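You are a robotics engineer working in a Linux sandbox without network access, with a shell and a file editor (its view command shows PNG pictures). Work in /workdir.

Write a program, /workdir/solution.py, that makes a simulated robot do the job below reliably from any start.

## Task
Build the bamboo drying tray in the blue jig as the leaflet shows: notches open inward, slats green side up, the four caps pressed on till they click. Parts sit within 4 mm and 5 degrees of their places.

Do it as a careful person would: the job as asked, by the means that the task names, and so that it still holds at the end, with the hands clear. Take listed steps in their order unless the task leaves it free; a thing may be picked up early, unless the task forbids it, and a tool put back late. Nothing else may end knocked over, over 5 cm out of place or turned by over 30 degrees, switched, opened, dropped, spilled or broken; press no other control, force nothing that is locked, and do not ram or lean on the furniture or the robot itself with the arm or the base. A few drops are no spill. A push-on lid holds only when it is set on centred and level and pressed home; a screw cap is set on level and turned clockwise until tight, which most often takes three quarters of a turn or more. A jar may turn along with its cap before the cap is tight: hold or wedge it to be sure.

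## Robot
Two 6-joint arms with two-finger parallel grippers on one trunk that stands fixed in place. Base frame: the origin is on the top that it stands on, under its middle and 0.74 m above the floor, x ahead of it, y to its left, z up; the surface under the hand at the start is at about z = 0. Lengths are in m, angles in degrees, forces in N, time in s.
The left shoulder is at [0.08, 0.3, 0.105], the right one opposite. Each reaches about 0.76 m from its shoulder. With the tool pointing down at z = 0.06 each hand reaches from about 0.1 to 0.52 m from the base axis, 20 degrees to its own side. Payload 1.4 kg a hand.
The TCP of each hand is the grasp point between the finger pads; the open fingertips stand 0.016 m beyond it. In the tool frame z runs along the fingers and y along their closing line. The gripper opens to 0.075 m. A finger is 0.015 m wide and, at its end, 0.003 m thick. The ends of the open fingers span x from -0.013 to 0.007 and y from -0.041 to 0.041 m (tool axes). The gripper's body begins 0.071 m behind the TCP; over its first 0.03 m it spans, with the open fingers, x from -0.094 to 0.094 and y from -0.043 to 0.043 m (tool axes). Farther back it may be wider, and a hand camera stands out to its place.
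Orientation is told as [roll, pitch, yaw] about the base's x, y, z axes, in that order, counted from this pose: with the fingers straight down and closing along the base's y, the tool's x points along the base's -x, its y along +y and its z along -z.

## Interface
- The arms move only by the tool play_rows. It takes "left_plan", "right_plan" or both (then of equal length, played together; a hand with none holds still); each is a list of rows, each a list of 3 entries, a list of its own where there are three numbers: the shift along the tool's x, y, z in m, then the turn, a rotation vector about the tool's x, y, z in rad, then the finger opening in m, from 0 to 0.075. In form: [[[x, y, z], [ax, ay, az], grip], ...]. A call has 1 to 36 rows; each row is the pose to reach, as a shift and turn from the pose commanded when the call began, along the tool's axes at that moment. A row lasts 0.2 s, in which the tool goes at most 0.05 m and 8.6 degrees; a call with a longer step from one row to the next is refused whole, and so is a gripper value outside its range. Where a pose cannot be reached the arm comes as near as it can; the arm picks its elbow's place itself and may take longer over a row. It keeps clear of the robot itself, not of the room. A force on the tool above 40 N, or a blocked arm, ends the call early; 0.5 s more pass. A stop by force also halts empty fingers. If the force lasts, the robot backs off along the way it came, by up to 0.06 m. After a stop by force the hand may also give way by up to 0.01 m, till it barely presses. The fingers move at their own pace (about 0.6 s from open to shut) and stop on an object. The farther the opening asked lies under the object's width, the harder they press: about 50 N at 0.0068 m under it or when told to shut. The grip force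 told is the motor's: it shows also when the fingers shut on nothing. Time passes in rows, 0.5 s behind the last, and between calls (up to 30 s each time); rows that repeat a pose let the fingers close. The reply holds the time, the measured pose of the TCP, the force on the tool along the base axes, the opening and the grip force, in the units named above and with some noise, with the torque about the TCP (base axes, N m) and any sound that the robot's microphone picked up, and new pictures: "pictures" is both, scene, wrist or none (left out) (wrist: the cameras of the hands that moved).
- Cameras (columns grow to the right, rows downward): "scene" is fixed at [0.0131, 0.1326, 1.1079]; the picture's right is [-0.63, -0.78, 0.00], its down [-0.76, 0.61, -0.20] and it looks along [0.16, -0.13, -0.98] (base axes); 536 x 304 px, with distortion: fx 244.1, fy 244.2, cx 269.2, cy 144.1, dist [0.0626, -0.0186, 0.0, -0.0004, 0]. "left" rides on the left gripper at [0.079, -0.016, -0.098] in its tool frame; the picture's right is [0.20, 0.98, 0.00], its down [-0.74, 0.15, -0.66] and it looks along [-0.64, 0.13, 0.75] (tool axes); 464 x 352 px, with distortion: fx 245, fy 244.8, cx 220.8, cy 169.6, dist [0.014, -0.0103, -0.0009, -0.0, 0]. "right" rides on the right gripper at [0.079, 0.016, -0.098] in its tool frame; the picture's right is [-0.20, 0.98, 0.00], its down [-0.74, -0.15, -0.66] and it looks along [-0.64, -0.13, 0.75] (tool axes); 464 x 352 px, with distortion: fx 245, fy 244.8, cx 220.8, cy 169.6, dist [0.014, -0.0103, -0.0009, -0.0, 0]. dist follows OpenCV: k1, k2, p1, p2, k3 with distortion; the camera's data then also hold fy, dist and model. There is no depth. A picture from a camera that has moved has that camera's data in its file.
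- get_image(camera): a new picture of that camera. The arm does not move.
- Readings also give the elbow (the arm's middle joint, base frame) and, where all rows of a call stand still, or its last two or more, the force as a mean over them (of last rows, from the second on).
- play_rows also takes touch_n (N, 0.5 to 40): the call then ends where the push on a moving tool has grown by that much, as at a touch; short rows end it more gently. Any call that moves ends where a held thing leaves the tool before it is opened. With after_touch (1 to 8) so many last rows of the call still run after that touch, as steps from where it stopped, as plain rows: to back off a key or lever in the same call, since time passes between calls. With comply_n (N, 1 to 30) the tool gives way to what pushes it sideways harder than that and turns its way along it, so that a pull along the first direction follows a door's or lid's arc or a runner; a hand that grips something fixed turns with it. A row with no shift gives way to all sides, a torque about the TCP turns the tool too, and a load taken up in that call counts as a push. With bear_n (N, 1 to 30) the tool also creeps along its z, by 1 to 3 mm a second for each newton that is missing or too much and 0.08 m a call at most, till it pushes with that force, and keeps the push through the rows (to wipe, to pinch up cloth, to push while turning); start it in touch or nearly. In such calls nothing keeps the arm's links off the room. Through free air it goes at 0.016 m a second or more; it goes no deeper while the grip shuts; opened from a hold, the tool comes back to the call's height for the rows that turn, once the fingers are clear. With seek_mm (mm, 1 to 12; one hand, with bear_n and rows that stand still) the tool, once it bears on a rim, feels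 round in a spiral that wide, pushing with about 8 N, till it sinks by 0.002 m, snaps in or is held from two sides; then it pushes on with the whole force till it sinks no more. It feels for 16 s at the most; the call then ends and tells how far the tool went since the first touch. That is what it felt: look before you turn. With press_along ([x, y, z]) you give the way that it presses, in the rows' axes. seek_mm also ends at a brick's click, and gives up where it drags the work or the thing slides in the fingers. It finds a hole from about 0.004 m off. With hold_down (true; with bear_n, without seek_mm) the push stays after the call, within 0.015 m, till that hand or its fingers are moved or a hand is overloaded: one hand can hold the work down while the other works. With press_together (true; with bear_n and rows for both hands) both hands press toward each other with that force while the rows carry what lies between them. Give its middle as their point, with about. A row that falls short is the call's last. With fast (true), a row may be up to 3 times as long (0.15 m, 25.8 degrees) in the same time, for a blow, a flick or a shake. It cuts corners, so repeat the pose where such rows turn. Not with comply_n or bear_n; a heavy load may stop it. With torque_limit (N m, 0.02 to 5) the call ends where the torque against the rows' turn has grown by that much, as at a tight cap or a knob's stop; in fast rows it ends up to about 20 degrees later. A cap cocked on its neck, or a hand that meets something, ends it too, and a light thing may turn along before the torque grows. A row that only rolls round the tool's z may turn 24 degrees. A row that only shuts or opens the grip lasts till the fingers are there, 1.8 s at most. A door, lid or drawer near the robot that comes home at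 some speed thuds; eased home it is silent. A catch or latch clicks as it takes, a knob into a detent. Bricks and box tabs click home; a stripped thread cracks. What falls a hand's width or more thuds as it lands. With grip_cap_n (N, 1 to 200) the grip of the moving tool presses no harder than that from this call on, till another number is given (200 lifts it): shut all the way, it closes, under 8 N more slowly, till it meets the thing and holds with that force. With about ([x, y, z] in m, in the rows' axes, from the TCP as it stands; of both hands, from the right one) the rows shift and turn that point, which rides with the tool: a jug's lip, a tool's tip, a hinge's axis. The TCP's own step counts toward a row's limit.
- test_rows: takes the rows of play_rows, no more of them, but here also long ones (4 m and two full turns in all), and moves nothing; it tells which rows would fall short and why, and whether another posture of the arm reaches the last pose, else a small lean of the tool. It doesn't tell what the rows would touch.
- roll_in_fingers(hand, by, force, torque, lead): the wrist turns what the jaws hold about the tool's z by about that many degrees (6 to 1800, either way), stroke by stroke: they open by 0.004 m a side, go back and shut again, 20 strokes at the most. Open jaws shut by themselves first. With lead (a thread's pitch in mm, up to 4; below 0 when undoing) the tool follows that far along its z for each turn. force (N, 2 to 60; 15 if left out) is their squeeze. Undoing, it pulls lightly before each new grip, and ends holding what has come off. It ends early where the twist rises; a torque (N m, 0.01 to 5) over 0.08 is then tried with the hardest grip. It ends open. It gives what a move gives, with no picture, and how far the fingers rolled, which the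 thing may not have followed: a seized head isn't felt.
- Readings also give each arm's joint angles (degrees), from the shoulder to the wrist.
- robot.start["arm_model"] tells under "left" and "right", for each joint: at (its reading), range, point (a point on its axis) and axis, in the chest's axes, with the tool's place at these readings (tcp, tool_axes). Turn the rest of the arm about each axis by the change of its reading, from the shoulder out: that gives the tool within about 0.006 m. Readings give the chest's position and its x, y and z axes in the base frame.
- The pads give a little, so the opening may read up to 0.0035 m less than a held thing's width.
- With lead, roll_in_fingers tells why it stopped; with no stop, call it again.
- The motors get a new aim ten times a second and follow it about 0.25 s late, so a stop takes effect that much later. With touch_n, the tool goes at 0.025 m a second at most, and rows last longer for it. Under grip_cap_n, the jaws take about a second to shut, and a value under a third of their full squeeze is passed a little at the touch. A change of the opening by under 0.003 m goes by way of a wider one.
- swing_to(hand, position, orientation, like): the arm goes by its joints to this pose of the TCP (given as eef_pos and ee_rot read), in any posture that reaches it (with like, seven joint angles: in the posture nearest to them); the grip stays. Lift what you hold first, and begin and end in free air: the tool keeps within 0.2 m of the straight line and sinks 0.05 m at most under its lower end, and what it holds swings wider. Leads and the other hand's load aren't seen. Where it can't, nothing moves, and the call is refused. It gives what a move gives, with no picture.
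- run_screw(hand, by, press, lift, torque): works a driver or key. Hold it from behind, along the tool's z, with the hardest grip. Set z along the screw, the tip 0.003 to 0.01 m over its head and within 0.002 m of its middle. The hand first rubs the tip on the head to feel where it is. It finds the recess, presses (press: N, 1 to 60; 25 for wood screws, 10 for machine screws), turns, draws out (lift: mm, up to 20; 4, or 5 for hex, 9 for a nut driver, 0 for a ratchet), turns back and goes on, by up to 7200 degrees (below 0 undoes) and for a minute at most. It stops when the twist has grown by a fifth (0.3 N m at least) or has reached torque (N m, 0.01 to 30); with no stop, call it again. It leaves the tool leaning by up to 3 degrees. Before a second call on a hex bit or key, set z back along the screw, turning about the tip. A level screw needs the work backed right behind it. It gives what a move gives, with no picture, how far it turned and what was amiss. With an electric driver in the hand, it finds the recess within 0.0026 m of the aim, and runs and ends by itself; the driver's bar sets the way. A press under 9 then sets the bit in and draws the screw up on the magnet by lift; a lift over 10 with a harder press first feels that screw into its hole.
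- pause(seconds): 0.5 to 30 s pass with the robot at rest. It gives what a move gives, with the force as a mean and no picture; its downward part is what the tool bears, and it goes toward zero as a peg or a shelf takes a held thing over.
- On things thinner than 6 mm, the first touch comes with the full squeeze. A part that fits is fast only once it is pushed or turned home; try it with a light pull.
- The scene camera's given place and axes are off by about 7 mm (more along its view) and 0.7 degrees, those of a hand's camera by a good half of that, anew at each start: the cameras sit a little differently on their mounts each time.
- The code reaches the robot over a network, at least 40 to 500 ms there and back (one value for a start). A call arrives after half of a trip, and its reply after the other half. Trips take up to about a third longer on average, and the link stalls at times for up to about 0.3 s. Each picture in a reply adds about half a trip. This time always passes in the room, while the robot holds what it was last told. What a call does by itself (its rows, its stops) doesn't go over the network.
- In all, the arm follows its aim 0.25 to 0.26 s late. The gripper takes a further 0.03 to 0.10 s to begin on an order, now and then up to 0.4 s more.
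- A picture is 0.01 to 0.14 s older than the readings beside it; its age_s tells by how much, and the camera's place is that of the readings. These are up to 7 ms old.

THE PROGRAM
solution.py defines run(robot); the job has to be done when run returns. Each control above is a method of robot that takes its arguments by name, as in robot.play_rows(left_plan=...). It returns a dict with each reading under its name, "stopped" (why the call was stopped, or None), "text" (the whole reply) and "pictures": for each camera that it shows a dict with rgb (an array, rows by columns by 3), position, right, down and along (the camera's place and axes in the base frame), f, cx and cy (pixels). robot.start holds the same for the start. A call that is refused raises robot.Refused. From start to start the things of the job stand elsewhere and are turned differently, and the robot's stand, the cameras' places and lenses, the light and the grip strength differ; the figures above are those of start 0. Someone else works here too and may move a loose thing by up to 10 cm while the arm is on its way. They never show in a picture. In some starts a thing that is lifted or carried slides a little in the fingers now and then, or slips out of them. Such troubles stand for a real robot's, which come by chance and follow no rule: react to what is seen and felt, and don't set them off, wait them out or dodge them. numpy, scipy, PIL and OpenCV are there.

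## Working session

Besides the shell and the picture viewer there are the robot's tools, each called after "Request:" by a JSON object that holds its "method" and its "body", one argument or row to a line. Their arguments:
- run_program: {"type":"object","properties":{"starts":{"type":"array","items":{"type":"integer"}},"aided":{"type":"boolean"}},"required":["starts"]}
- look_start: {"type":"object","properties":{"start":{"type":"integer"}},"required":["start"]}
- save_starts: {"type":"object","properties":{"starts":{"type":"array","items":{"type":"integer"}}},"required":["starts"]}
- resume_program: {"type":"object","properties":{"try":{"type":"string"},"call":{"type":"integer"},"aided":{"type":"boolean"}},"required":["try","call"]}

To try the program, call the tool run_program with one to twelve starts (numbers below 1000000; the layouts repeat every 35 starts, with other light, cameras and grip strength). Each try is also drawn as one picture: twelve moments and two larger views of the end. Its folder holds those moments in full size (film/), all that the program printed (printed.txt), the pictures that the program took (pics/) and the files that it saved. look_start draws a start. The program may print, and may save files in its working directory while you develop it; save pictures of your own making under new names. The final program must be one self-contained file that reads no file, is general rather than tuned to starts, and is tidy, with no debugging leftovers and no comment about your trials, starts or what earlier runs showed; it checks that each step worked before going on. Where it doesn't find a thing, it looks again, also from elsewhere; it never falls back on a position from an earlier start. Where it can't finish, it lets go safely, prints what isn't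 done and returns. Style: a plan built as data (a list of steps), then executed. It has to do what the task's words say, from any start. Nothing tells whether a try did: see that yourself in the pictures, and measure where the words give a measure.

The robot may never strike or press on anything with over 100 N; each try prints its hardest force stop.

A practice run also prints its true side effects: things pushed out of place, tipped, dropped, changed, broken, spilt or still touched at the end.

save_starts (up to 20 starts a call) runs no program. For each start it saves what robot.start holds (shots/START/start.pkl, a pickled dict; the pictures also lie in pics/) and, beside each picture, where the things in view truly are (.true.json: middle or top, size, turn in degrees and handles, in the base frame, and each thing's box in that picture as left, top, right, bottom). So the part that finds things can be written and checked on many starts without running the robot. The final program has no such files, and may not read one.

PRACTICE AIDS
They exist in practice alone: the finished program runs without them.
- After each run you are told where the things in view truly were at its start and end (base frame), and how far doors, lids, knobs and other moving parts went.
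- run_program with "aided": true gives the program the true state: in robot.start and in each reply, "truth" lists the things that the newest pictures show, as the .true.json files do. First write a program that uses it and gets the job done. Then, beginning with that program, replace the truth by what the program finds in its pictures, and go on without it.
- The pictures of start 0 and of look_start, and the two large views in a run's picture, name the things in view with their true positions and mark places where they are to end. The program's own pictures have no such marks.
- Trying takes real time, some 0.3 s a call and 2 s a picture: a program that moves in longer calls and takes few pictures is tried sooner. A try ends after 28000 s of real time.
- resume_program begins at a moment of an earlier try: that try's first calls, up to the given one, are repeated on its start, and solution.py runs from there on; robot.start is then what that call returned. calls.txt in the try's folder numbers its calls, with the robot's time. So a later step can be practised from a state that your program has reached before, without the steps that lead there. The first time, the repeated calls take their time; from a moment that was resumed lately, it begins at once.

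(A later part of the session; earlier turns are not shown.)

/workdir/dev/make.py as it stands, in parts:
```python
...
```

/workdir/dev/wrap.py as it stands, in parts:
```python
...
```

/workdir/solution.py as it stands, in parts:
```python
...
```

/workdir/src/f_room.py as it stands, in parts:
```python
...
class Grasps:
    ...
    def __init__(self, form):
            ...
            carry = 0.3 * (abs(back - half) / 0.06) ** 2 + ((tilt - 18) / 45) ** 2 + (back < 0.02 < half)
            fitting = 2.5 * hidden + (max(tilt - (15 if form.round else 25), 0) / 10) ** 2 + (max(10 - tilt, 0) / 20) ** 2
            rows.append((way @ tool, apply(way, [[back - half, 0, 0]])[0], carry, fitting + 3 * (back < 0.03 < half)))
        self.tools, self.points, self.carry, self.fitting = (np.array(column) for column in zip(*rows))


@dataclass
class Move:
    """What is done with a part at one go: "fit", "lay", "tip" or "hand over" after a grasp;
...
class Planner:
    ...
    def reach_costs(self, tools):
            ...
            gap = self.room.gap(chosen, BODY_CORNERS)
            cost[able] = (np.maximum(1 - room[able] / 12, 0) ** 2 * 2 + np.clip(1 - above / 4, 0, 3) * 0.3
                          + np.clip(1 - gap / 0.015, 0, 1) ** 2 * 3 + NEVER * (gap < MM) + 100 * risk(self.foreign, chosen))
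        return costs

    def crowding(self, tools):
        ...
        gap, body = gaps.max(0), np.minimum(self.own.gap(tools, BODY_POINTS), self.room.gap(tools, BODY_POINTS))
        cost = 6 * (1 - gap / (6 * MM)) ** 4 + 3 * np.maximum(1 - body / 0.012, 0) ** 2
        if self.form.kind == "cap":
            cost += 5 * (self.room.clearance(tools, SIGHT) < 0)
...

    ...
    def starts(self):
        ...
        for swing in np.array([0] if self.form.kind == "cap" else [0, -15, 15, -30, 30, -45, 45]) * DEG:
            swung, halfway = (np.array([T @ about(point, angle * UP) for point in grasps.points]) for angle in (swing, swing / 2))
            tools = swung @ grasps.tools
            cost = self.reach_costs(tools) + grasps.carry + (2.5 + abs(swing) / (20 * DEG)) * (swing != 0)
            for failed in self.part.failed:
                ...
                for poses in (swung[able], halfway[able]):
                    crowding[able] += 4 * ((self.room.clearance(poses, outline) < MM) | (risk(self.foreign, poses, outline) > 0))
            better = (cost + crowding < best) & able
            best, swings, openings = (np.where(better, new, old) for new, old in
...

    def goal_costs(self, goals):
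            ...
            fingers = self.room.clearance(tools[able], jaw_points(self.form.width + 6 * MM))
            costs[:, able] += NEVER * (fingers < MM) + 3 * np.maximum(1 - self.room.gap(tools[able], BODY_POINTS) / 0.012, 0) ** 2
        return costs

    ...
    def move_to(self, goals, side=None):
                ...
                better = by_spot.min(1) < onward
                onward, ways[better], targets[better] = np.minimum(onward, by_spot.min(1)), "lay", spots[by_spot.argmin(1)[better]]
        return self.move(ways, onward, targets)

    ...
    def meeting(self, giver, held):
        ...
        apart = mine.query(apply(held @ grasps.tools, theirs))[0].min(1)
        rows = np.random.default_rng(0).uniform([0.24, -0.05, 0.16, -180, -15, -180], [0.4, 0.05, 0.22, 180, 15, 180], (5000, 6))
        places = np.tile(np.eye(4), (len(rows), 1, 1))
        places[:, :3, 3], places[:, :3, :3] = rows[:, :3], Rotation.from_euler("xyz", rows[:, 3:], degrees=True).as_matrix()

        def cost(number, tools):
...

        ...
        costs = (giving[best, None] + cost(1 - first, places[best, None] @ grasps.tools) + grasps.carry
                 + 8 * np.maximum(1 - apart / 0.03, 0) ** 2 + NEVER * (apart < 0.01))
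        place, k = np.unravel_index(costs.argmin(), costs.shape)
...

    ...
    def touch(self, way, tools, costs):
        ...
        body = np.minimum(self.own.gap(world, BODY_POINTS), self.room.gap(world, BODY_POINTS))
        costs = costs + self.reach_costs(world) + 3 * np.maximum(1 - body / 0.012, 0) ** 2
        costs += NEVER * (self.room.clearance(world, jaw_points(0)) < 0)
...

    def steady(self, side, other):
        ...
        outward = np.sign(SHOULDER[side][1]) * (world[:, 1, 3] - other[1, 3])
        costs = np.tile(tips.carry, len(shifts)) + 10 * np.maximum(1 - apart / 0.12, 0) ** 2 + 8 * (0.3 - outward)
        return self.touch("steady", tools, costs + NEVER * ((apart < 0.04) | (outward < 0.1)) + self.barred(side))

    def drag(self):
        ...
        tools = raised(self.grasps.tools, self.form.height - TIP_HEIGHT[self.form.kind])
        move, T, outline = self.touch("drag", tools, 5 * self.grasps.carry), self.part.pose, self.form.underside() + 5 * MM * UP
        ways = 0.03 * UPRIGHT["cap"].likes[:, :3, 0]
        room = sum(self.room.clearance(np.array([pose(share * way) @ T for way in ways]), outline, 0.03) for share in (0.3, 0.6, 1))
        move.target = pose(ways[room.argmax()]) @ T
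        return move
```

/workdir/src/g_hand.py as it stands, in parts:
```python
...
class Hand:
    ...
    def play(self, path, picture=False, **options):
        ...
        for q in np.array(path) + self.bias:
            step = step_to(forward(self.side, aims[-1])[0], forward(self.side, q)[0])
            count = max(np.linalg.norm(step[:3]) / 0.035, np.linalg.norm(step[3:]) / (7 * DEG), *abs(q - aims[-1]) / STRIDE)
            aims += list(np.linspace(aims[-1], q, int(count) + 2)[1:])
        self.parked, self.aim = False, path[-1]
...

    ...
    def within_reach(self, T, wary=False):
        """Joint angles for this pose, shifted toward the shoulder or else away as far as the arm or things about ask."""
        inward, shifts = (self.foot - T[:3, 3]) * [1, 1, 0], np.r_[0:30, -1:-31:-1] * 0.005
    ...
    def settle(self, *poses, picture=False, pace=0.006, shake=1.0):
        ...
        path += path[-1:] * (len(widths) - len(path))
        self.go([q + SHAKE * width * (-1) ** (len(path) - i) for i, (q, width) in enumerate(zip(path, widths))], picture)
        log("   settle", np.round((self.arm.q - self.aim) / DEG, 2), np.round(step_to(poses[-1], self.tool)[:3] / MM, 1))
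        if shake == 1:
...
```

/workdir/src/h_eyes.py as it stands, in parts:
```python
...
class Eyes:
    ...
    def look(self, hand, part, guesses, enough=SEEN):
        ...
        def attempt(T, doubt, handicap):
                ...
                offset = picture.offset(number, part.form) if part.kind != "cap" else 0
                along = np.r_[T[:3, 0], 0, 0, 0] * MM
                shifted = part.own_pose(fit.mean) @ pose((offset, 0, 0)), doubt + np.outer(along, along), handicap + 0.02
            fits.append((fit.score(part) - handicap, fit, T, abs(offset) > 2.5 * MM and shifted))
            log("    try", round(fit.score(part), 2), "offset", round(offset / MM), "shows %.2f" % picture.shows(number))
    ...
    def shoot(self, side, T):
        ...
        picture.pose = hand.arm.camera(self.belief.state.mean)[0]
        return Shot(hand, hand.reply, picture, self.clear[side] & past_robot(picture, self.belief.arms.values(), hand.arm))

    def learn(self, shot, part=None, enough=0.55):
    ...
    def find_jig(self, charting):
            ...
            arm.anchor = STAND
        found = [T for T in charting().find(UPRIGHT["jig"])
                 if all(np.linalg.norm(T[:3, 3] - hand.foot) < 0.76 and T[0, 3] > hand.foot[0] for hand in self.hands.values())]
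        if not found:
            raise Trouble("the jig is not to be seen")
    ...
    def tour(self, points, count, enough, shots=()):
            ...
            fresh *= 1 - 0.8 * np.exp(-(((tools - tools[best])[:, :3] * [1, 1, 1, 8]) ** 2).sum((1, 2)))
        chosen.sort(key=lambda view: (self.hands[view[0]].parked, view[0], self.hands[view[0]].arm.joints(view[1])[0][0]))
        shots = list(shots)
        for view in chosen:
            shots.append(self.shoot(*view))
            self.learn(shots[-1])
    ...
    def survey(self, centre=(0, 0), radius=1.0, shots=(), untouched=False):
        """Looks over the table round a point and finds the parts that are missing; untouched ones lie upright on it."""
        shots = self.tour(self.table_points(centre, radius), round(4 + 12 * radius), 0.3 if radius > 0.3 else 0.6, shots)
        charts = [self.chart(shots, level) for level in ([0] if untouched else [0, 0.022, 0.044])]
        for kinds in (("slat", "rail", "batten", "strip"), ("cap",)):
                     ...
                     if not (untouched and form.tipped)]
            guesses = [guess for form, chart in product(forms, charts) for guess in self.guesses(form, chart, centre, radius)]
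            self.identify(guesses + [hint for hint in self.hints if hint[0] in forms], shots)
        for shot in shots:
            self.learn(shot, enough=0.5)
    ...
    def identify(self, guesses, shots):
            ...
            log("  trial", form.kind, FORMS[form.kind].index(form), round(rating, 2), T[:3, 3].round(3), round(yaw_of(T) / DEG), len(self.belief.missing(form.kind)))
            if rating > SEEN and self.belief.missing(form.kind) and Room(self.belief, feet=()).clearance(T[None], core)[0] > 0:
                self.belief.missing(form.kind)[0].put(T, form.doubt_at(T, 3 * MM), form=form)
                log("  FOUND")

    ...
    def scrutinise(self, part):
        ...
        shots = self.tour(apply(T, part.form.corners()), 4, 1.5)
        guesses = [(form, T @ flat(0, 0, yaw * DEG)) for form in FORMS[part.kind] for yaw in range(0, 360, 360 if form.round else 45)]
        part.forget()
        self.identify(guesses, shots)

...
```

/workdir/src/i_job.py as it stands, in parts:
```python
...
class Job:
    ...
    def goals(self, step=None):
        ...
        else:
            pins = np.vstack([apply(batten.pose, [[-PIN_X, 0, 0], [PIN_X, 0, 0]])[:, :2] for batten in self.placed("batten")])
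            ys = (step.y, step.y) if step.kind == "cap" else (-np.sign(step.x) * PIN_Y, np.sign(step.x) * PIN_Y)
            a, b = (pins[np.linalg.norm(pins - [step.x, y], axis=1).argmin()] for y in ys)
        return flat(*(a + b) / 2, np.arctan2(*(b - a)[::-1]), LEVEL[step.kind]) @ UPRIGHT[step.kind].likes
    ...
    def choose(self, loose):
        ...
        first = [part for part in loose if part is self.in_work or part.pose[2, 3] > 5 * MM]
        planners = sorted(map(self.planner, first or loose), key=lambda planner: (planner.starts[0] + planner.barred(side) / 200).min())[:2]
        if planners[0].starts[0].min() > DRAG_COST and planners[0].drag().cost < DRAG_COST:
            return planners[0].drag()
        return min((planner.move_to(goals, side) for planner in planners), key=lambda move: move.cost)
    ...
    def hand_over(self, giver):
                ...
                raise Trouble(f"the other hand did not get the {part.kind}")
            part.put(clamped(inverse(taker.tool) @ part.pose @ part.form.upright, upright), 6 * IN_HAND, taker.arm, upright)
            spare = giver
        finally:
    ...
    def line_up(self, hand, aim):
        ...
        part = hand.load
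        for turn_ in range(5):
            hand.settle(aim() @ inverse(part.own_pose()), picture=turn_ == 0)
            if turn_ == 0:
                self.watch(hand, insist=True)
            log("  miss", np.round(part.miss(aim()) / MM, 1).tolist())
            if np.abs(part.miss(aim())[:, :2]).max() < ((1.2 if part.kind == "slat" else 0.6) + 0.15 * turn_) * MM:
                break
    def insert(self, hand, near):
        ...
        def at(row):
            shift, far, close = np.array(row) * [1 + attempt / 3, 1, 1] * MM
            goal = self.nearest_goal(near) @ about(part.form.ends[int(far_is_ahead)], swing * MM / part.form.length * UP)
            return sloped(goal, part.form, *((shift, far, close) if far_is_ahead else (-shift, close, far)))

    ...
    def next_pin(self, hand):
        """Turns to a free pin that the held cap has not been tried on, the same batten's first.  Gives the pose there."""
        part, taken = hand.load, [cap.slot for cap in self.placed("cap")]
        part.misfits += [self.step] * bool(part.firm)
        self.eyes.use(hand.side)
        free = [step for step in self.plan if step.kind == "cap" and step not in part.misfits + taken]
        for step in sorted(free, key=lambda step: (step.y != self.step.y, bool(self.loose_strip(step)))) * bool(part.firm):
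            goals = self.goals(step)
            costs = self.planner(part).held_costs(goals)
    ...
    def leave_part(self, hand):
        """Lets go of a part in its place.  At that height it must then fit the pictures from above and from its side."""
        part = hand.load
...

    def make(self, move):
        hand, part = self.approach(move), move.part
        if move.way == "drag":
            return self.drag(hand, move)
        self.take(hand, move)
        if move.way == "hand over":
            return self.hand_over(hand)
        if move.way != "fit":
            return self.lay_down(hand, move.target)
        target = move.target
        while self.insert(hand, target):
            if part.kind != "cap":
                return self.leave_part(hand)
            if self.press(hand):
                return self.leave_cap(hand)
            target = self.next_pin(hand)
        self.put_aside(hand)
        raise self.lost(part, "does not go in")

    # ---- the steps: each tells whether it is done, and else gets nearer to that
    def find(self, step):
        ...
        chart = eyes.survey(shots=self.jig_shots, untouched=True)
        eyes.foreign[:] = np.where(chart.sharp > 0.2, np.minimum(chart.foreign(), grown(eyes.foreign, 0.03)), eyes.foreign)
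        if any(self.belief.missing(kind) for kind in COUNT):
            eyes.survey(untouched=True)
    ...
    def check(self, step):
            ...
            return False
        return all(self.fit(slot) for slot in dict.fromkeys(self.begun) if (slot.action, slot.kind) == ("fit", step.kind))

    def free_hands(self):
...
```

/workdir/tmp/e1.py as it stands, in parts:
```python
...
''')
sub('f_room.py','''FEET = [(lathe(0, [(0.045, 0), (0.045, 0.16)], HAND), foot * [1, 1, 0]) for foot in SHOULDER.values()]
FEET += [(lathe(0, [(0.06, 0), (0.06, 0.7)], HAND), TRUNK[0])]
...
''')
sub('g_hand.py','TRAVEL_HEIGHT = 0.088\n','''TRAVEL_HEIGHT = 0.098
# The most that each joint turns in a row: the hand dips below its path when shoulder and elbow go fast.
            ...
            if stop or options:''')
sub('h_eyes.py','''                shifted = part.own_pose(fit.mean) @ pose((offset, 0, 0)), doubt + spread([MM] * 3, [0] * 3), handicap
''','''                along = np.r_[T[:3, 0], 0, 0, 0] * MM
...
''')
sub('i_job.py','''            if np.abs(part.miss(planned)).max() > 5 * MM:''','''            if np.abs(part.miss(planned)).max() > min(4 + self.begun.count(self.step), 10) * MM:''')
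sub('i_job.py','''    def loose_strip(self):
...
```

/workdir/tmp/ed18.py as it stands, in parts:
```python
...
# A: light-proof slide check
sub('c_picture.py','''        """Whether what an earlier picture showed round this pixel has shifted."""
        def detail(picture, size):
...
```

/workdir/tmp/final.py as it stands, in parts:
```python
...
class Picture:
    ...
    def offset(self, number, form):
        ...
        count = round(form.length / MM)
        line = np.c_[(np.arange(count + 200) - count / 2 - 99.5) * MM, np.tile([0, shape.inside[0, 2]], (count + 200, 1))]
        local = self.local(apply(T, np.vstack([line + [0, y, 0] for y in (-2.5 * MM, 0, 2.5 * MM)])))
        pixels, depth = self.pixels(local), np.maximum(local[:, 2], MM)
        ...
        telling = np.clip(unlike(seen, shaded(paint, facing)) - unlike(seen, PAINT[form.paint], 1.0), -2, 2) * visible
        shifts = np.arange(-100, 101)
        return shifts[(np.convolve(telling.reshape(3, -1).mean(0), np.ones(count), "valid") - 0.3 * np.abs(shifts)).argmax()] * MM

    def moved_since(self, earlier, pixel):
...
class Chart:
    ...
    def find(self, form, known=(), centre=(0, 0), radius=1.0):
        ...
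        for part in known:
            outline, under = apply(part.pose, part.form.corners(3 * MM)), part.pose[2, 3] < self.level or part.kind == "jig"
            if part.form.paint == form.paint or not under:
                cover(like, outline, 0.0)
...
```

```bash
cd /workdir/tmp; cat > e2.py <<'E'
from sub import sub
sub('c_picture.py','''        line = np.c_[(np.arange(count + 200) - count / 2 - 99.5) * MM, np.tile([0, shape.inside[0, 2]], (count + 200, 1))]
''','''        along = (np.arange(count + 200) - count / 2 - 99.5) * MM
        line = along[:, None] * [1, 0, 0] + shape.inside[0, 2] * UP
''')
sub('c_picture.py','''        shifts = np.arange(-100, 101)
        return shifts[(np.convolve(telling.reshape(3, -1).mean(0), np.ones(count), "valid") - 0.3 * np.abs(shifts)).argmax()] * MM
''','''        shifts, sums = np.arange(-100, 101), np.convolve(telling.reshape(3, -1).mean(0), np.ones(count), "valid")
        return shifts[(sums - 0.3 * np.abs(shifts)).argmax()] * MM
''')
sub('e_chart.py','''            outline, under = apply(part.pose, part.form.corners(3 * MM)), part.pose[2, 3] < self.level or part.kind == "jig"
''','''            outline = apply(part.pose, part.form.corners(3 * MM))
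            under = part.pose[2, 3] < self.level or part.kind == "jig"
''')
sub('f_room.py','''            fitting = 2.5 * hidden + (max(tilt - (15 if form.round else 25), 0) / 10) ** 2 + (max(10 - tilt, 0) / 20) ** 2
            rows.append((way @ tool, apply(way, [[back - half, 0, 0]])[0], carry, fitting + 3 * (back < 0.03 < half)))
''','''            fitting = (max(tilt - (15 if form.round else 25), 0) / 10) ** 2 + (max(10 - tilt, 0) / 20) ** 2
            fitting += 2.5 * hidden + 3 * (back < 0.03 < half)
            rows.append((way @ tool, apply(way, [[back - half, 0, 0]])[0], carry, fitting))
''')
sub('f_room.py','''@dataclass
class Move:''','''def pinch(gap, ample):
    """A cost that grows as a gap gets less than ample, to 1 where it closes."""
    return np.maximum(1 - gap / ample, 0) ** 2


@dataclass
class Move:''')
sub('f_room.py','''            cost[able] = (np.maximum(1 - room[able] / 12, 0) ** 2 * 2 + np.clip(1 - above / 4, 0, 3) * 0.3
                          + np.clip(1 - gap / 0.015, 0, 1) ** 2 * 3 + NEVER * (gap < MM) + 100 * risk(self.foreign, chosen))
''','''            cost[able] = (2 * pinch(room[able], 12) + 0.3 * np.clip(1 - above / 4, 0, 3)
                          + np.where(gap < MM, NEVER + 3, 3 * pinch(gap, 0.015)) + 100 * risk(self.foreign, chosen))
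''')
sub('f_room.py','''3 * np.maximum(1 - body / 0.012, 0) ** 2
        if self.form.kind''','''3 * pinch(body, 0.012)
        if self.form.kind''')
sub('f_room.py','''            swung, halfway = (np.array([T @ about(point, angle * UP) for point in grasps.points]) for angle in (swing, swing / 2))
''','''            swung, halfway = (np.array([T @ about(point, angle * UP) for point in grasps.points])
                              for angle in (swing, swing / 2))
''')
sub('f_room.py','''                    crowding[able] += 4 * ((self.room.clearance(poses, outline) < MM) | (risk(self.foreign, poses, outline) > 0))
''','''                    bumps = (self.room.clearance(poses, outline) < MM) | (risk(self.foreign, poses, outline) > 0)
                    crowding[able] += 4 * bumps
''')
sub('f_room.py','''3 * np.maximum(1 - self.room.gap(tools[able], BODY_POINTS) / 0.012, 0) ** 2''','''3 * pinch(self.room.gap(tools[able], BODY_POINTS), 0.012)''')
sub('f_room.py','''                onward, ways[better], targets[better] = np.minimum(onward, by_spot.min(1)), "lay", spots[by_spot.argmin(1)[better]]
''','''                onward = np.minimum(onward, by_spot.min(1))
                ways[better], targets[better] = "lay", spots[by_spot.argmin(1)[better]]
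''')
sub('f_room.py','''        rows = np.random.default_rng(0).uniform([0.24, -0.05, 0.16, -180, -15, -180], [0.4, 0.05, 0.22, 180, 15, 180], (5000, 6))
        places = np.tile(np.eye(4), (len(rows), 1, 1))
        places[:, :3, 3], places[:, :3, :3] = rows[:, :3], Rotation.from_euler("xyz", rows[:, 3:], degrees=True).as_matrix()
''','''        low, high = [0.24, -0.05, 0.16, -180, -15, -180], [0.4, 0.05, 0.22, 180, 15, 180]
        positions, angles = np.hsplit(np.random.default_rng(0).uniform(low, high, (5000, 6)), 2)
        places = np.tile(np.eye(4), (len(positions), 1, 1))
        places[:, :3, 3], places[:, :3, :3] = positions, Rotation.from_euler("xyz", angles, degrees=True).as_matrix()
''')
sub('f_room.py','''8 * np.maximum(1 - apart / 0.03, 0) ** 2''','''8 * pinch(apart, 0.03)''')
sub('f_room.py','''        costs = costs + self.reach_costs(world) + 3 * np.maximum(1 - body / 0.012, 0) ** 2''','''        costs = costs + self.reach_costs(world) + 3 * pinch(body, 0.012)''')
sub('f_room.py','''10 * np.maximum(1 - apart / 0.12, 0) ** 2''','''10 * pinch(apart, 0.12)''')
sub('f_room.py','''        move, T, outline = self.touch("drag", tools, 5 * self.grasps.carry), self.part.pose, self.form.underside() + 5 * MM * UP
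        ways = 0.03 * UPRIGHT["cap"].likes[:, :3, 0]
        room = sum(self.room.clearance(np.array([pose(share * way) @ T for way in ways]), outline, 0.03) for share in (0.3, 0.6, 1))
''','''        move, T = self.touch("drag", tools, 5 * self.grasps.carry), self.part.pose
        ways, outline = 0.03 * UPRIGHT["cap"].likes[:, :3, 0], self.form.underside() + 5 * MM * UP
        room = sum(self.room.clearance(np.array([pose(share * way) @ T for way in ways]), outline, 0.03)
                   for share in (0.3, 0.6, 1))
''')
sub('g_hand.py','''            step = step_to(forward(self.side, aims[-1])[0], forward(self.side, q)[0])
            count = max(np.linalg.norm(step[:3]) / 0.035, np.linalg.norm(step[3:]) / (7 * DEG), *abs(q - aims[-1]) / STRIDE)
''','''            step = step_to(forward(self.side, aims[-1])[0], forward(self.side, q)[0]).reshape(2, 3)
            count = max(*np.linalg.norm(step, axis=1) / [0.035, 7 * DEG], *np.abs(q - aims[-1]) / STRIDE)
''')
sub('g_hand.py','''"""Joint angles for this pose, shifted toward the shoulder or else away as far as the arm or things about ask."""''',
'''"""Joint angles for this pose, shifted to or from the shoulder as far as the arm or the things about ask."""''')
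sub('g_hand.py','''        self.go([q + SHAKE * width * (-1) ** (len(path) - i) for i, (q, width) in enumerate(zip(path, widths))], picture)
''','''        self.go(path + np.outer(widths * (-1) ** np.arange(len(path), 0, -1), SHAKE), picture)
''')
sub('h_eyes.py','''                along = np.r_[T[:3, 0], 0, 0, 0] * MM
                shifted = part.own_pose(fit.mean) @ pose((offset, 0, 0)), doubt + np.outer(along, along), handicap + 0.02
''','''                along, there = np.r_[T[:3, 0], 0, 0, 0] * MM, part.own_pose(fit.mean) @ pose((offset, 0, 0))
                shifted = there, doubt + np.outer(along, along), handicap + 0.02
''')
sub('h_eyes.py','''        return Shot(hand, hand.reply, picture, self.clear[side] & past_robot(picture, self.belief.arms.values(), hand.arm))
''','''        clear = self.clear[side] & past_robot(picture, self.belief.arms.values(), hand.arm)
        return Shot(hand, hand.reply, picture, clear)
''')
sub('h_eyes.py','''        found = [T for T in charting().find(UPRIGHT["jig"])
                 if all(np.linalg.norm(T[:3, 3] - hand.foot) < 0.76 and T[0, 3] > hand.foot[0] for hand in self.hands.values())]
''','''        places, feet = charting().find(UPRIGHT["jig"]), [hand.foot for hand in self.hands.values()]
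        found = [T for T in places if all(np.linalg.norm(T[:3, 3] - foot) < 0.76 and T[0, 3] > foot[0] for foot in feet)]
''')
sub('h_eyes.py','''        chosen.sort(key=lambda view: (self.hands[view[0]].parked, view[0], self.hands[view[0]].arm.joints(view[1])[0][0]))
        shots = list(shots)
        for view in chosen:
''','''
        def order(view):
            hand = self.hands[view[0]]
            return hand.parked, hand.side, hand.arm.joints(view[1])[0][0]

        shots = list(shots)
        for view in sorted(chosen, key=order):
''')
sub('h_eyes.py','''        shots = self.tour(self.table_points(centre, radius), round(4 + 12 * radius), 0.3 if radius > 0.3 else 0.6, shots)
''','''        count, enough = round(4 + 12 * radius), 0.3 if radius > 0.3 else 0.6
        shots = self.tour(self.table_points(centre, radius), count, enough, shots)
''')
sub('h_eyes.py','''            guesses = [guess for form, chart in product(forms, charts) for guess in self.guesses(form, chart, centre, radius)]
''','''            guesses = [guess for form, chart in product(forms, charts)
                       for guess in self.guesses(form, chart, centre, radius)]
''')
sub('h_eyes.py','''            if rating > SEEN and self.belief.missing(form.kind) and Room(self.belief, feet=()).clearance(T[None], core)[0] > 0:
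                self.belief.missing(form.kind)[0].put(T, form.doubt_at(T, 3 * MM), form=form)
''','''            missing = self.belief.missing(form.kind)
            if rating > SEEN and missing and Room(self.belief, feet=()).clearance(T[None], core)[0] > 0:
                missing[0].put(T, form.doubt_at(T, 3 * MM), form=form)
''')
sub('h_eyes.py','''        guesses = [(form, T @ flat(0, 0, yaw * DEG)) for form in FORMS[part.kind] for yaw in range(0, 360, 360 if form.round else 45)]
''','''        guesses = [(form, T @ flat(0, 0, yaw * DEG)) for form in FORMS[part.kind]
                   for yaw in range(0, 360, 360 if form.round else 45)]
''')
sub('i_job.py','''            pins = np.vstack([apply(batten.pose, [[-PIN_X, 0, 0], [PIN_X, 0, 0]])[:, :2] for batten in self.placed("batten")])
''','''            pins = np.vstack([apply(batten.pose, [[-PIN_X, 0, 0], [PIN_X, 0, 0]])[:, :2]
                              for batten in self.placed("batten")])
''')
sub('i_job.py','''        planners = sorted(map(self.planner, first or loose), key=lambda planner: (planner.starts[0] + planner.barred(side) / 200).min())[:2]
''','''        planners = sorted(map(self.planner, first or loose),
                          key=lambda planner: (planner.starts[0] + planner.barred(side) / 200).min())[:2]
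''')
sub('i_job.py','''            part.put(clamped(inverse(taker.tool) @ part.pose @ part.form.upright, upright), 6 * IN_HAND, taker.arm, upright)
''','''            held = clamped(inverse(taker.tool) @ part.pose @ part.form.upright, upright)
            part.put(held, 6 * IN_HAND, taker.arm, upright)
''')
sub('i_job.py','''            goal = self.nearest_goal(near) @ about(part.form.ends[int(far_is_ahead)], swing * MM / part.form.length * UP)
''','''            far_end = part.form.ends[int(far_is_ahead)]
            goal = self.nearest_goal(near) @ about(far_end, swing * MM / part.form.length * UP)
''')
sub('i_job.py','''        """Turns to a free pin that the held cap has not been tried on, the same batten's first.  Gives the pose there."""
        part, taken = hand.load, [cap.slot for cap in self.placed("cap")]
        part.misfits += [self.step] * bool(part.firm)
        self.eyes.use(hand.side)
        free = [step for step in self.plan if step.kind == "cap" and step not in part.misfits + taken]
        for step in sorted(free, key=lambda step: (step.y != self.step.y, bool(self.loose_strip(step)))) * bool(part.firm):
''','''        """Turns to a free pin that the held cap has not been tried on, and gives the pose there.

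        A cap clicks on just one of each batten's two pins, so the same batten comes first.
        """
        part, taken = hand.load, [cap.slot for cap in self.placed("cap")]
        self.eyes.use(hand.side)
        if not part.firm:
            raise Trouble("the cap has shifted in the fingers")
        part.misfits.append(self.step)
        free = [step for step in self.plan if step.kind == "cap" and step not in part.misfits + taken]
        for step in sorted(free, key=lambda step: (step.y != self.step.y, bool(self.loose_strip(step)))):
''')
sub('i_job.py','''        """Lets go of a part in its place.  At that height it must then fit the pictures from above and from its side."""''',
'''        """Lets go of a part in its place.  At that height it must then fit pictures from above and from its side."""''')
sub('i_job.py','''        eyes.foreign[:] = np.where(chart.sharp > 0.2, np.minimum(chart.foreign(), grown(eyes.foreign, 0.03)), eyes.foreign)
''','''        seen = chart.sharp > 0.2
        eyes.foreign[seen] = np.minimum(chart.foreign(), grown(eyes.foreign, 0.03))[seen]
''')
sub('i_job.py','''        return all(self.fit(slot) for slot in dict.fromkeys(self.begun) if (slot.action, slot.kind) == ("fit", step.kind))
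''','''        return all(self.fit(slot) for slot in self.plan if (slot.action, slot.kind) == ("fit", step.kind))
''')
sub('i_job.py','''    def make(self, move):
        hand, part = self.approach(move), move.part
        if move.way == "drag":
            return self.drag(hand, move)
        self.take(hand, move)
        if move.way == "hand over":
            return self.hand_over(hand)
        if move.way != "fit":
            return self.lay_down(hand, move.target)
        target = move.target
        while self.insert(hand, target):
            if part.kind != "cap":
                return self.leave_part(hand)
            if self.press(hand):
                return self.leave_cap(hand)
            target = self.next_pin(hand)
        self.put_aside(hand)
        raise self.lost(part, "does not go in")
''','''    def install(self, hand, target):
        """Fits the load and lets go of it; a cap goes from pin to pin till it clicks."""
        part = hand.load
        while self.insert(hand, target):
            if part.kind != "cap":
                return self.leave_part(hand)
            if self.press(hand):
                return self.leave_cap(hand)
            target = self.next_pin(hand)
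        self.put_aside(hand)
        raise self.lost(part, "does not go in")

    def make(self, move):
        hand = self.approach(move)
        if move.way == "drag":
            self.drag(hand, move)
            return
        self.take(hand, move)
        if move.way == "fit":
            self.install(hand, move.target)
        elif move.way == "hand over":
            self.hand_over(hand)
        else:
            self.lay_down(hand, move.target)
''')
sub('i_job.py','''        for turn_ in range(5):
            hand.settle(aim() @ inverse(part.own_pose()), picture=turn_ == 0)
            if turn_ == 0:''','''        for count in range(5):
            hand.settle(aim() @ inverse(part.own_pose()), picture=count == 0)
            if count == 0:''')
sub('i_job.py','0.15 * turn_)','0.15 * count)')
E
python3 e2.py; cd ..; cat tmp/f19.txt | grep -v "  try\|look\|settle" | grep "!!\|While\|Not done\|calls\|Error" | cut -c1-160;  cat tmp/f5.txt | grep "!!\|While\|Not done\|calls\|Error" | cut -c1-160; python3 dev/make.py;  awk 'length>120' tmp/final.py; grep -n "self.begun" src/i_job.py | cut -c1-140
```

```text
!! EVENT ['drop', '3', '1'] rail
While trying to fit the rail at x = +0.072, y = +0.000 of the jig: the right arm was stopped: left the tool
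While trying to fit the rail at x = +0.072, y = +0.000 of the jig: the rail has slipped out of the fingers
!! EVENT ['slide', '8'] rail
While trying to fit the rail at x = -0.072, y = +0.000 of the jig: the rail does not sit in the fingers as it was taken
!! EVENT ['drop', '17', '1'] slat
While trying to fit the slat at x = +0.000, y = +0.054 of the jig: the left arm was stopped: left the tool
While trying to fit the slat at x = +0.000, y = +0.054 of the jig: the slat has slipped out of the fingers
calls 438 pics 280 simtime 1801.9999999999975 cpu 158.82120537757874
        found = [T for T in places if all(np.linalg.norm(T[:3, 3] - foot) < 0.76 and T[0, 3] > foot[0] for foot in feet)]
61:        self.plan, self.step, self.in_work, self.begun, self.jig_shots = [], None, None, [], []
143:            if np.abs(part.miss(planned)).max() > min(4 + self.begun.count(self.step), 10) * MM:
404:        self.begun.append(step)
406:            self.jig_shots = eyes.find_jig(eyes.scene_chart if self.begun.count(step) % 2 else eyes.hand_chart)
416:        self.begun.append(step)
435:        if step not in self.begun:
443:            self.begun.append(step)
```

```bash
cd /workdir/tmp; cat > e3.py <<'E'
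from sub import sub
sub('g_hand.py','self.go(path + np.outer(','self.go(np.array(path) + np.outer(')
sub('h_eyes.py','''        found = [T for T in places if all(np.linalg.norm(T[:3, 3] - foot) < 0.76 and T[0, 3] > foot[0] for foot in feet)]
''','''        found = [T for T in places
                 if all(np.linalg.norm(T[:3, 3] - foot) < 0.76 and T[0, 3] > foot[0] for foot in feet)]
''')
E
python3 e3.py; cd ..; python3 dev/make.py; awk 'length>120' tmp/final.py; sleep 100; for f in f19 f5; do echo $f; ls -l tmp/$f.txt; grep "!!\|While\|Not done\|calls\|Error" tmp/$f.txt | cut -c1-160; done
```

```text
f19
-rw-r--r-- 1 agent agent 50042 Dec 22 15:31 tmp/f19.txt
calls 416 pics 262 simtime 1808.1999999999975 cpu 120.0782859325409
f5
-rw-r--r-- 1 agent agent 20945 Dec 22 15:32 tmp/f5.txt
!! EVENT ['slide', '3'] rail
While trying to fit the rail at x = +0.072, y = +0.000 of the jig: the rail does not sit in the fingers as it was taken
!! EVENT ['drop', '7', '1'] slat
While trying to fit the slat at x = +0.000, y = -0.108 of the jig: the right arm was stopped: left the tool
While trying to fit the slat at x = +0.000, y = -0.108 of the jig: the slat has slipped out of the fingers
```

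```bash
cd /workdir/dev; (python3 fake.py 17 slide:18 mute:19 drop:2:1 > ../tmp/f17.txt 2>&1; ) & sleep 60; python3 fake.py 10 drop:21:1 > ../tmp/f10.txt 2>&1; wait; cd ..; for f in f5 f17 f10; do echo $f; grep "!!\|While\|Not done\|calls\|Error" tmp/$f.txt | cut -c1-160; done
```

```text
f5
!! EVENT ['slide', '3'] rail
While trying to fit the rail at x = +0.072, y = +0.000 of the jig: the rail does not sit in the fingers as it was taken
!! EVENT ['drop', '7', '1'] slat
While trying to fit the slat at x = +0.000, y = -0.108 of the jig: the right arm was stopped: left the tool
While trying to fit the slat at x = +0.000, y = -0.108 of the jig: the slat has slipped out of the fingers
calls 423 pics 256 simtime 1791.7999999999986 cpu 119.75463533401489
f17
!! EVENT ['drop', '2', '1'] batten
While trying to fit the batten at x = +0.000, y = -0.132 of the jig: the right arm was stopped: left the tool
While trying to fit the batten at x = +0.000, y = -0.132 of the jig: the batten has slipped out of the fingers
!! EVENT ['slide', '18'] strip
While trying to fit the strip at x = -0.072, y = +0.000 of the jig: the strip does not sit in the fingers as it was taken
calls 377 pics 226 simtime 1599.9999999999989 cpu 107.73880767822266
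f10
Not done: fit the slat at x = +0.000, y = +0.108 of the jig
Not done: check the slats
Not done: fit the strip at x = +0.072, y = +0.000 of the jig
Not done: fit the strip at x = -0.072, y = +0.000 of the jig
Not done: check the strips
Not done: fit the cap at x = +0.072, y = -0.132 of the jig
Not done: fit the cap at x = -0.072, y = -0.132 of the jig
Not done: fit the cap at x = +0.072, y = +0.132 of the jig
Not done: fit the cap at x = -0.072, y = +0.132 of the jig
calls 568 pics 340 simtime 2808.599999999998 cpu 421.63491129875183
```

```bash
cd /workdir; grep "jig: " tmp/f10.txt | tail -28 | cut -c1-150 | awk 'NR%5==1'; grep -l ": drag" runs/01[3-9]*/log.txt; grep -h -A4 ": drag" runs/017_start45/log.txt runs/019_start5[27]/log.txt runs/017_start55/log.txt | grep -v "try\|look\|settle" | cut -c1-170 | head; python3 dev/make.py final; head -c 600 solution.py; grep -c "" solution.py; grep -n "open(\|log(" solution.py | head
```

```text
191 11 63 | fit the slat at x = +0.000, y = +0.054 of the jig: fit right cost 6.1 form 0 tilt 36 at -0.009 opening 0.073 from [ 0.266  0.049 -0.   ]
261 13 107 | fit the slat at x = +0.000, y = +0.108 of the jig: drag left cost 0.0 form 0 tilt 20 at -0.008 opening 0.000 from [0.016 0.164 0.   ]
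331 13 194 | fit the slat at x = +0.000, y = +0.108 of the jig: drag left cost 0.0 form 0 tilt 20 at -0.008 opening 0.000 from [ 0.016  0.164 -0.   ]
397 13 269 | fit the slat at x = +0.000, y = +0.108 of the jig: drag left cost 0.0 form 0 tilt 20 at -0.008 opening 0.000 from [ 0.016  0.164 -0.   ]
464 13 330 | fit the slat at x = +0.000, y = +0.108 of the jig: drag left cost 0.0 form 0 tilt 20 at -0.008 opening 0.000 from [ 0.016  0.164 -0.   ]
533 13 394 | fit the slat at x = +0.000, y = +0.108 of the jig: drag left cost 0.0 form 0 tilt 20 at -0.008 opening 0.000 from [ 0.016  0.164 -0.   ]
runs/013_start10/log.txt
runs/013_start3/log.txt
runs/017_start38/log.txt
runs/017_start45/log.txt
runs/019_start46/log.txt
 300   1303  1722| fit the slat at x = +0.000, y = +0.108 of the jig: drag left cost 0.0 form 0 tilt 20 at -0.008 opening 0.000 from [0.026 0.163 0.   ]
--
 313   1367  1803| fit the slat at x = +0.000, y = +0.108 of the jig: drag left cost 0.0 form 0 tilt 20 at -0.008 opening 0.000 from [0.026 0.163 0.   ]
--
 327   1448  1891| fit the slat at x = +0.000, y = +0.108 of the jig: drag left cost 0.0 form 0 tilt 20 at -0.008 opening 0.000 from [0.027 0.163 0.   ]
--
 340   1520  1970| fit the slat at x = +0.000, y = +0.108 of the jig: drag left cost 0.0 form 0 tilt 20 at -0.008 opening 0.000 from [0.027 0.164 0.   ]
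"""Builds the bamboo drying tray in the blue jig.

Everything is reckoned in the jig's frame: origin on the table under its middle, x along the battens,
y along the rails.  One Kalman filter holds the poses of the parts and the errors of both arms and their
cameras; each picture corrects it by fitting the edges of the known shapes.  The job is a list of steps
(make_plan), each of which is carried out, looked at, and done again if it did not work.
"""
from contextlib import contextmanager, suppress
from dataclasses import dataclass
from functools import cache, cached_property
from itertools imp2205
303:    return np.log(rgb + 6.0) @ np.array([[0.3, 0.5, 0.2], [1, -1, 0], [0.5, 0.5, -1]]).T
424:            down, right = np.gradient(np.log(cv2.GaussianBlur(picture.image, (0, 0), 0.5) + 6), axis=(0, 1))
```

```bash
cd /workdir; for r in 013_start10 013_start3 017_start38 017_start45 019_start46; do echo == $r; grep -A400 -m1 ": drag" runs/$r/log.txt | grep "jig: \|  drag\|STEP" | head -14 | cut -c1-6,19-175 | sed 's/fit the [a-z]* at x = .* of the jig//'; done
```

```text
== 013_start10
 313   : drag left cost 0.0 form 0 tilt 20 at -0.008 opening 0.000 from [0.025 0.163 0.001]
 317     drag [ 0.5 -2.5  1.2 -0.5 -0.5 -0.2]
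 318     drag [  1.8 -21.2   1.   -4.4  -1.3  -0.5]
 327   : fit right cost 0.6 form 0 tilt 10 at 0.024 opening 0.019 from [0.03  0.172 0.   ]
 342   STEP 16 check the slats
 346   STEP 17 
 346   : fit right cost 0.6 form 0 tilt 28 at -0.076 opening 0.035 from [ 0.    -0.336 -0.   ]
 362   STEP 18 
 362   : fit right cost 0.6 form 0 tilt 28 at -0.076 opening 0.035 from [-0.018 -0.384 -0.   ]
 377   STEP 19 check the strips
 381   STEP 20 
 381   : fit right cost 0.0 form 0 tilt 20 at -0.003 opening 0.031 from [ 0.03  -0.291  0.   ]
 395   STEP 21 
 395   : fit right cost 0.1 form 0 tilt 28 at -0.004 opening 0.031 from [ 0.274 -0.27  -0.   ]
== 013_start3
 511   : drag right cost 1.2 form 1 tilt 20 at -0.003 opening 0.000 from [-0.111  0.075 -0.   ]
 512   PRINT While trying to : the cap is not where it was
== 017_start38
 461   : drag right cost 4.3 form 1 tilt 10 at -0.001 opening 0.000 from [ 0.113 -0.023  0.   ]
 464     drag [ 2.8 -1.   2.7 -0.4 -0.9  0. ]
 465     drag [ -0.5  -1.9 -10.   -0.2  -0.2  -0.4]
 472   : lay right cost 5.4 form 1 tilt 0 at -0.001 opening 0.022 from [ 0.116 -0.024 -0.   ]
 482   : tip right cost 1.0 form 1 tilt 28 at 0.004 opening 0.031 from [ 0.029  0.297 -0.   ]
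 493   PRINT While trying to : the cap has to be looked for where it was laid down
 502   : tip right cost 1.0 form 1 tilt 28 at 0.004 opening 0.031 from [ 0.172 -0.045 -0.   ]
 513   PRINT While trying to : the cap has to be looked for where it was laid down
 521   : tip right cost 1.0 form 1 tilt 28 at 0.004 opening 0.031 from [ 0.157  0.105 -0.   ]
 533   PRINT While trying to : the cap has to be looked for where it was laid down
 540   : tip right cost 1.0 form 1 tilt 28 at 0.004 opening 0.031 from [ 0.173 -0.044  0.   ]
 551   PRINT While trying to : the cap has to be looked for where it was laid down
 559   : fit right cost 0.0 form 0 tilt 10 at -0.001 opening 0.031 from [0.154 0.105 0.   ]
 587   PRINT While trying to : the cap did not click
== 017_start45
 300   : drag left cost 0.0 form 0 tilt 20 at -0.008 opening 0.000 from [0.026 0.163 0.   ]
 304     drag [ 2.  -2.1  2.2 -0.6 -0.7 -0.3]
 305     drag [ 1.7 -5.7 -5.3 -1.5 -0.6  0.2]
 313   : drag left cost 0.0 form 0 tilt 20 at -0.008 opening 0.000 from [0.026 0.163 0.   ]
 317     drag [ 1.9 -2.6  2.3 -0.7 -0.6 -0.2]
 318     drag [  2.8 -10.3  -1.6  -2.1  -1.   -0. ]
 327   : drag left cost 0.0 form 0 tilt 20 at -0.008 opening 0.000 from [0.027 0.163 0.   ]
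 331     drag [ 0.7 -1.3  2.3 -0.4 -0.4 -0.1]
 332     drag [ 1.5 -8.7 -2.8 -2.  -0.9 -0.1]
 340   : drag left cost 0.0 form 0 tilt 20 at -0.008 opening 0.000 from [0.027 0.164 0.   ]
 344     drag [ 0.  -1.5  2.1 -0.7 -0.5 -0.1]
 345     drag [ 2.  -7.3 -1.8 -2.  -0.9 -0.1]
 354   : fit right cost 7.8 form 0 tilt 10 at -0.042 opening 0.015 from [0.028 0.165 0.   ]
 369   STEP 16 check the slats
== 019_start46
 404   : drag right cost 4.3 form 1 tilt 10 at -0.001 opening 0.000 from [0.118 0.004 0.   ]
 407     drag [ 1.8 -1.   2.5 -0.2 -1.   0.3]
 408     drag [-0.2 -2.1 -9.2 -0.3 -0.6 -0.8]
 420   : lay right cost 4.1 form 1 tilt 0 at 0.001 opening 0.031 from [0.118 0.005 0.   ]
 431   : tip right cost 1.0 form 1 tilt 28 at 0.004 opening 0.031 from [ 0.187 -0.025 -0.   ]
 442   PRINT While trying to : the cap has to be looked for where it was laid down
 455   : tip right cost 2.0 form 1 tilt 20 at 0.003 opening 0.031 from [ 0.176 -0.042  0.   ]
 457   PRINT While trying to : the cap lies otherwise than it did
 457   : tip right cost 1.0 form 1 tilt 28 at 0.004 opening 0.031 from [ 0.174 -0.044  0.   ]
 466   PRINT While trying to : something is in the way of the cap
 472   : tip right cost 1.7 form 1 tilt 20 at 0.003 opening 0.031 from [0.167 0.109 0.   ]
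 483   PRINT While trying to : the cap has to be looked for where it was laid down
 495   : tip right cost 1.0 form 1 tilt 28 at 0.004 opening 0.031 from [ 0.178 -0.045 -0.   ]
 507   PRINT While trying to : the cap has to be looked for where it was laid down
```

```bash
cd /workdir; cp -r src tmp/src_020; cp solution.py tmp/final_020.py
```

```text
(no output)
```

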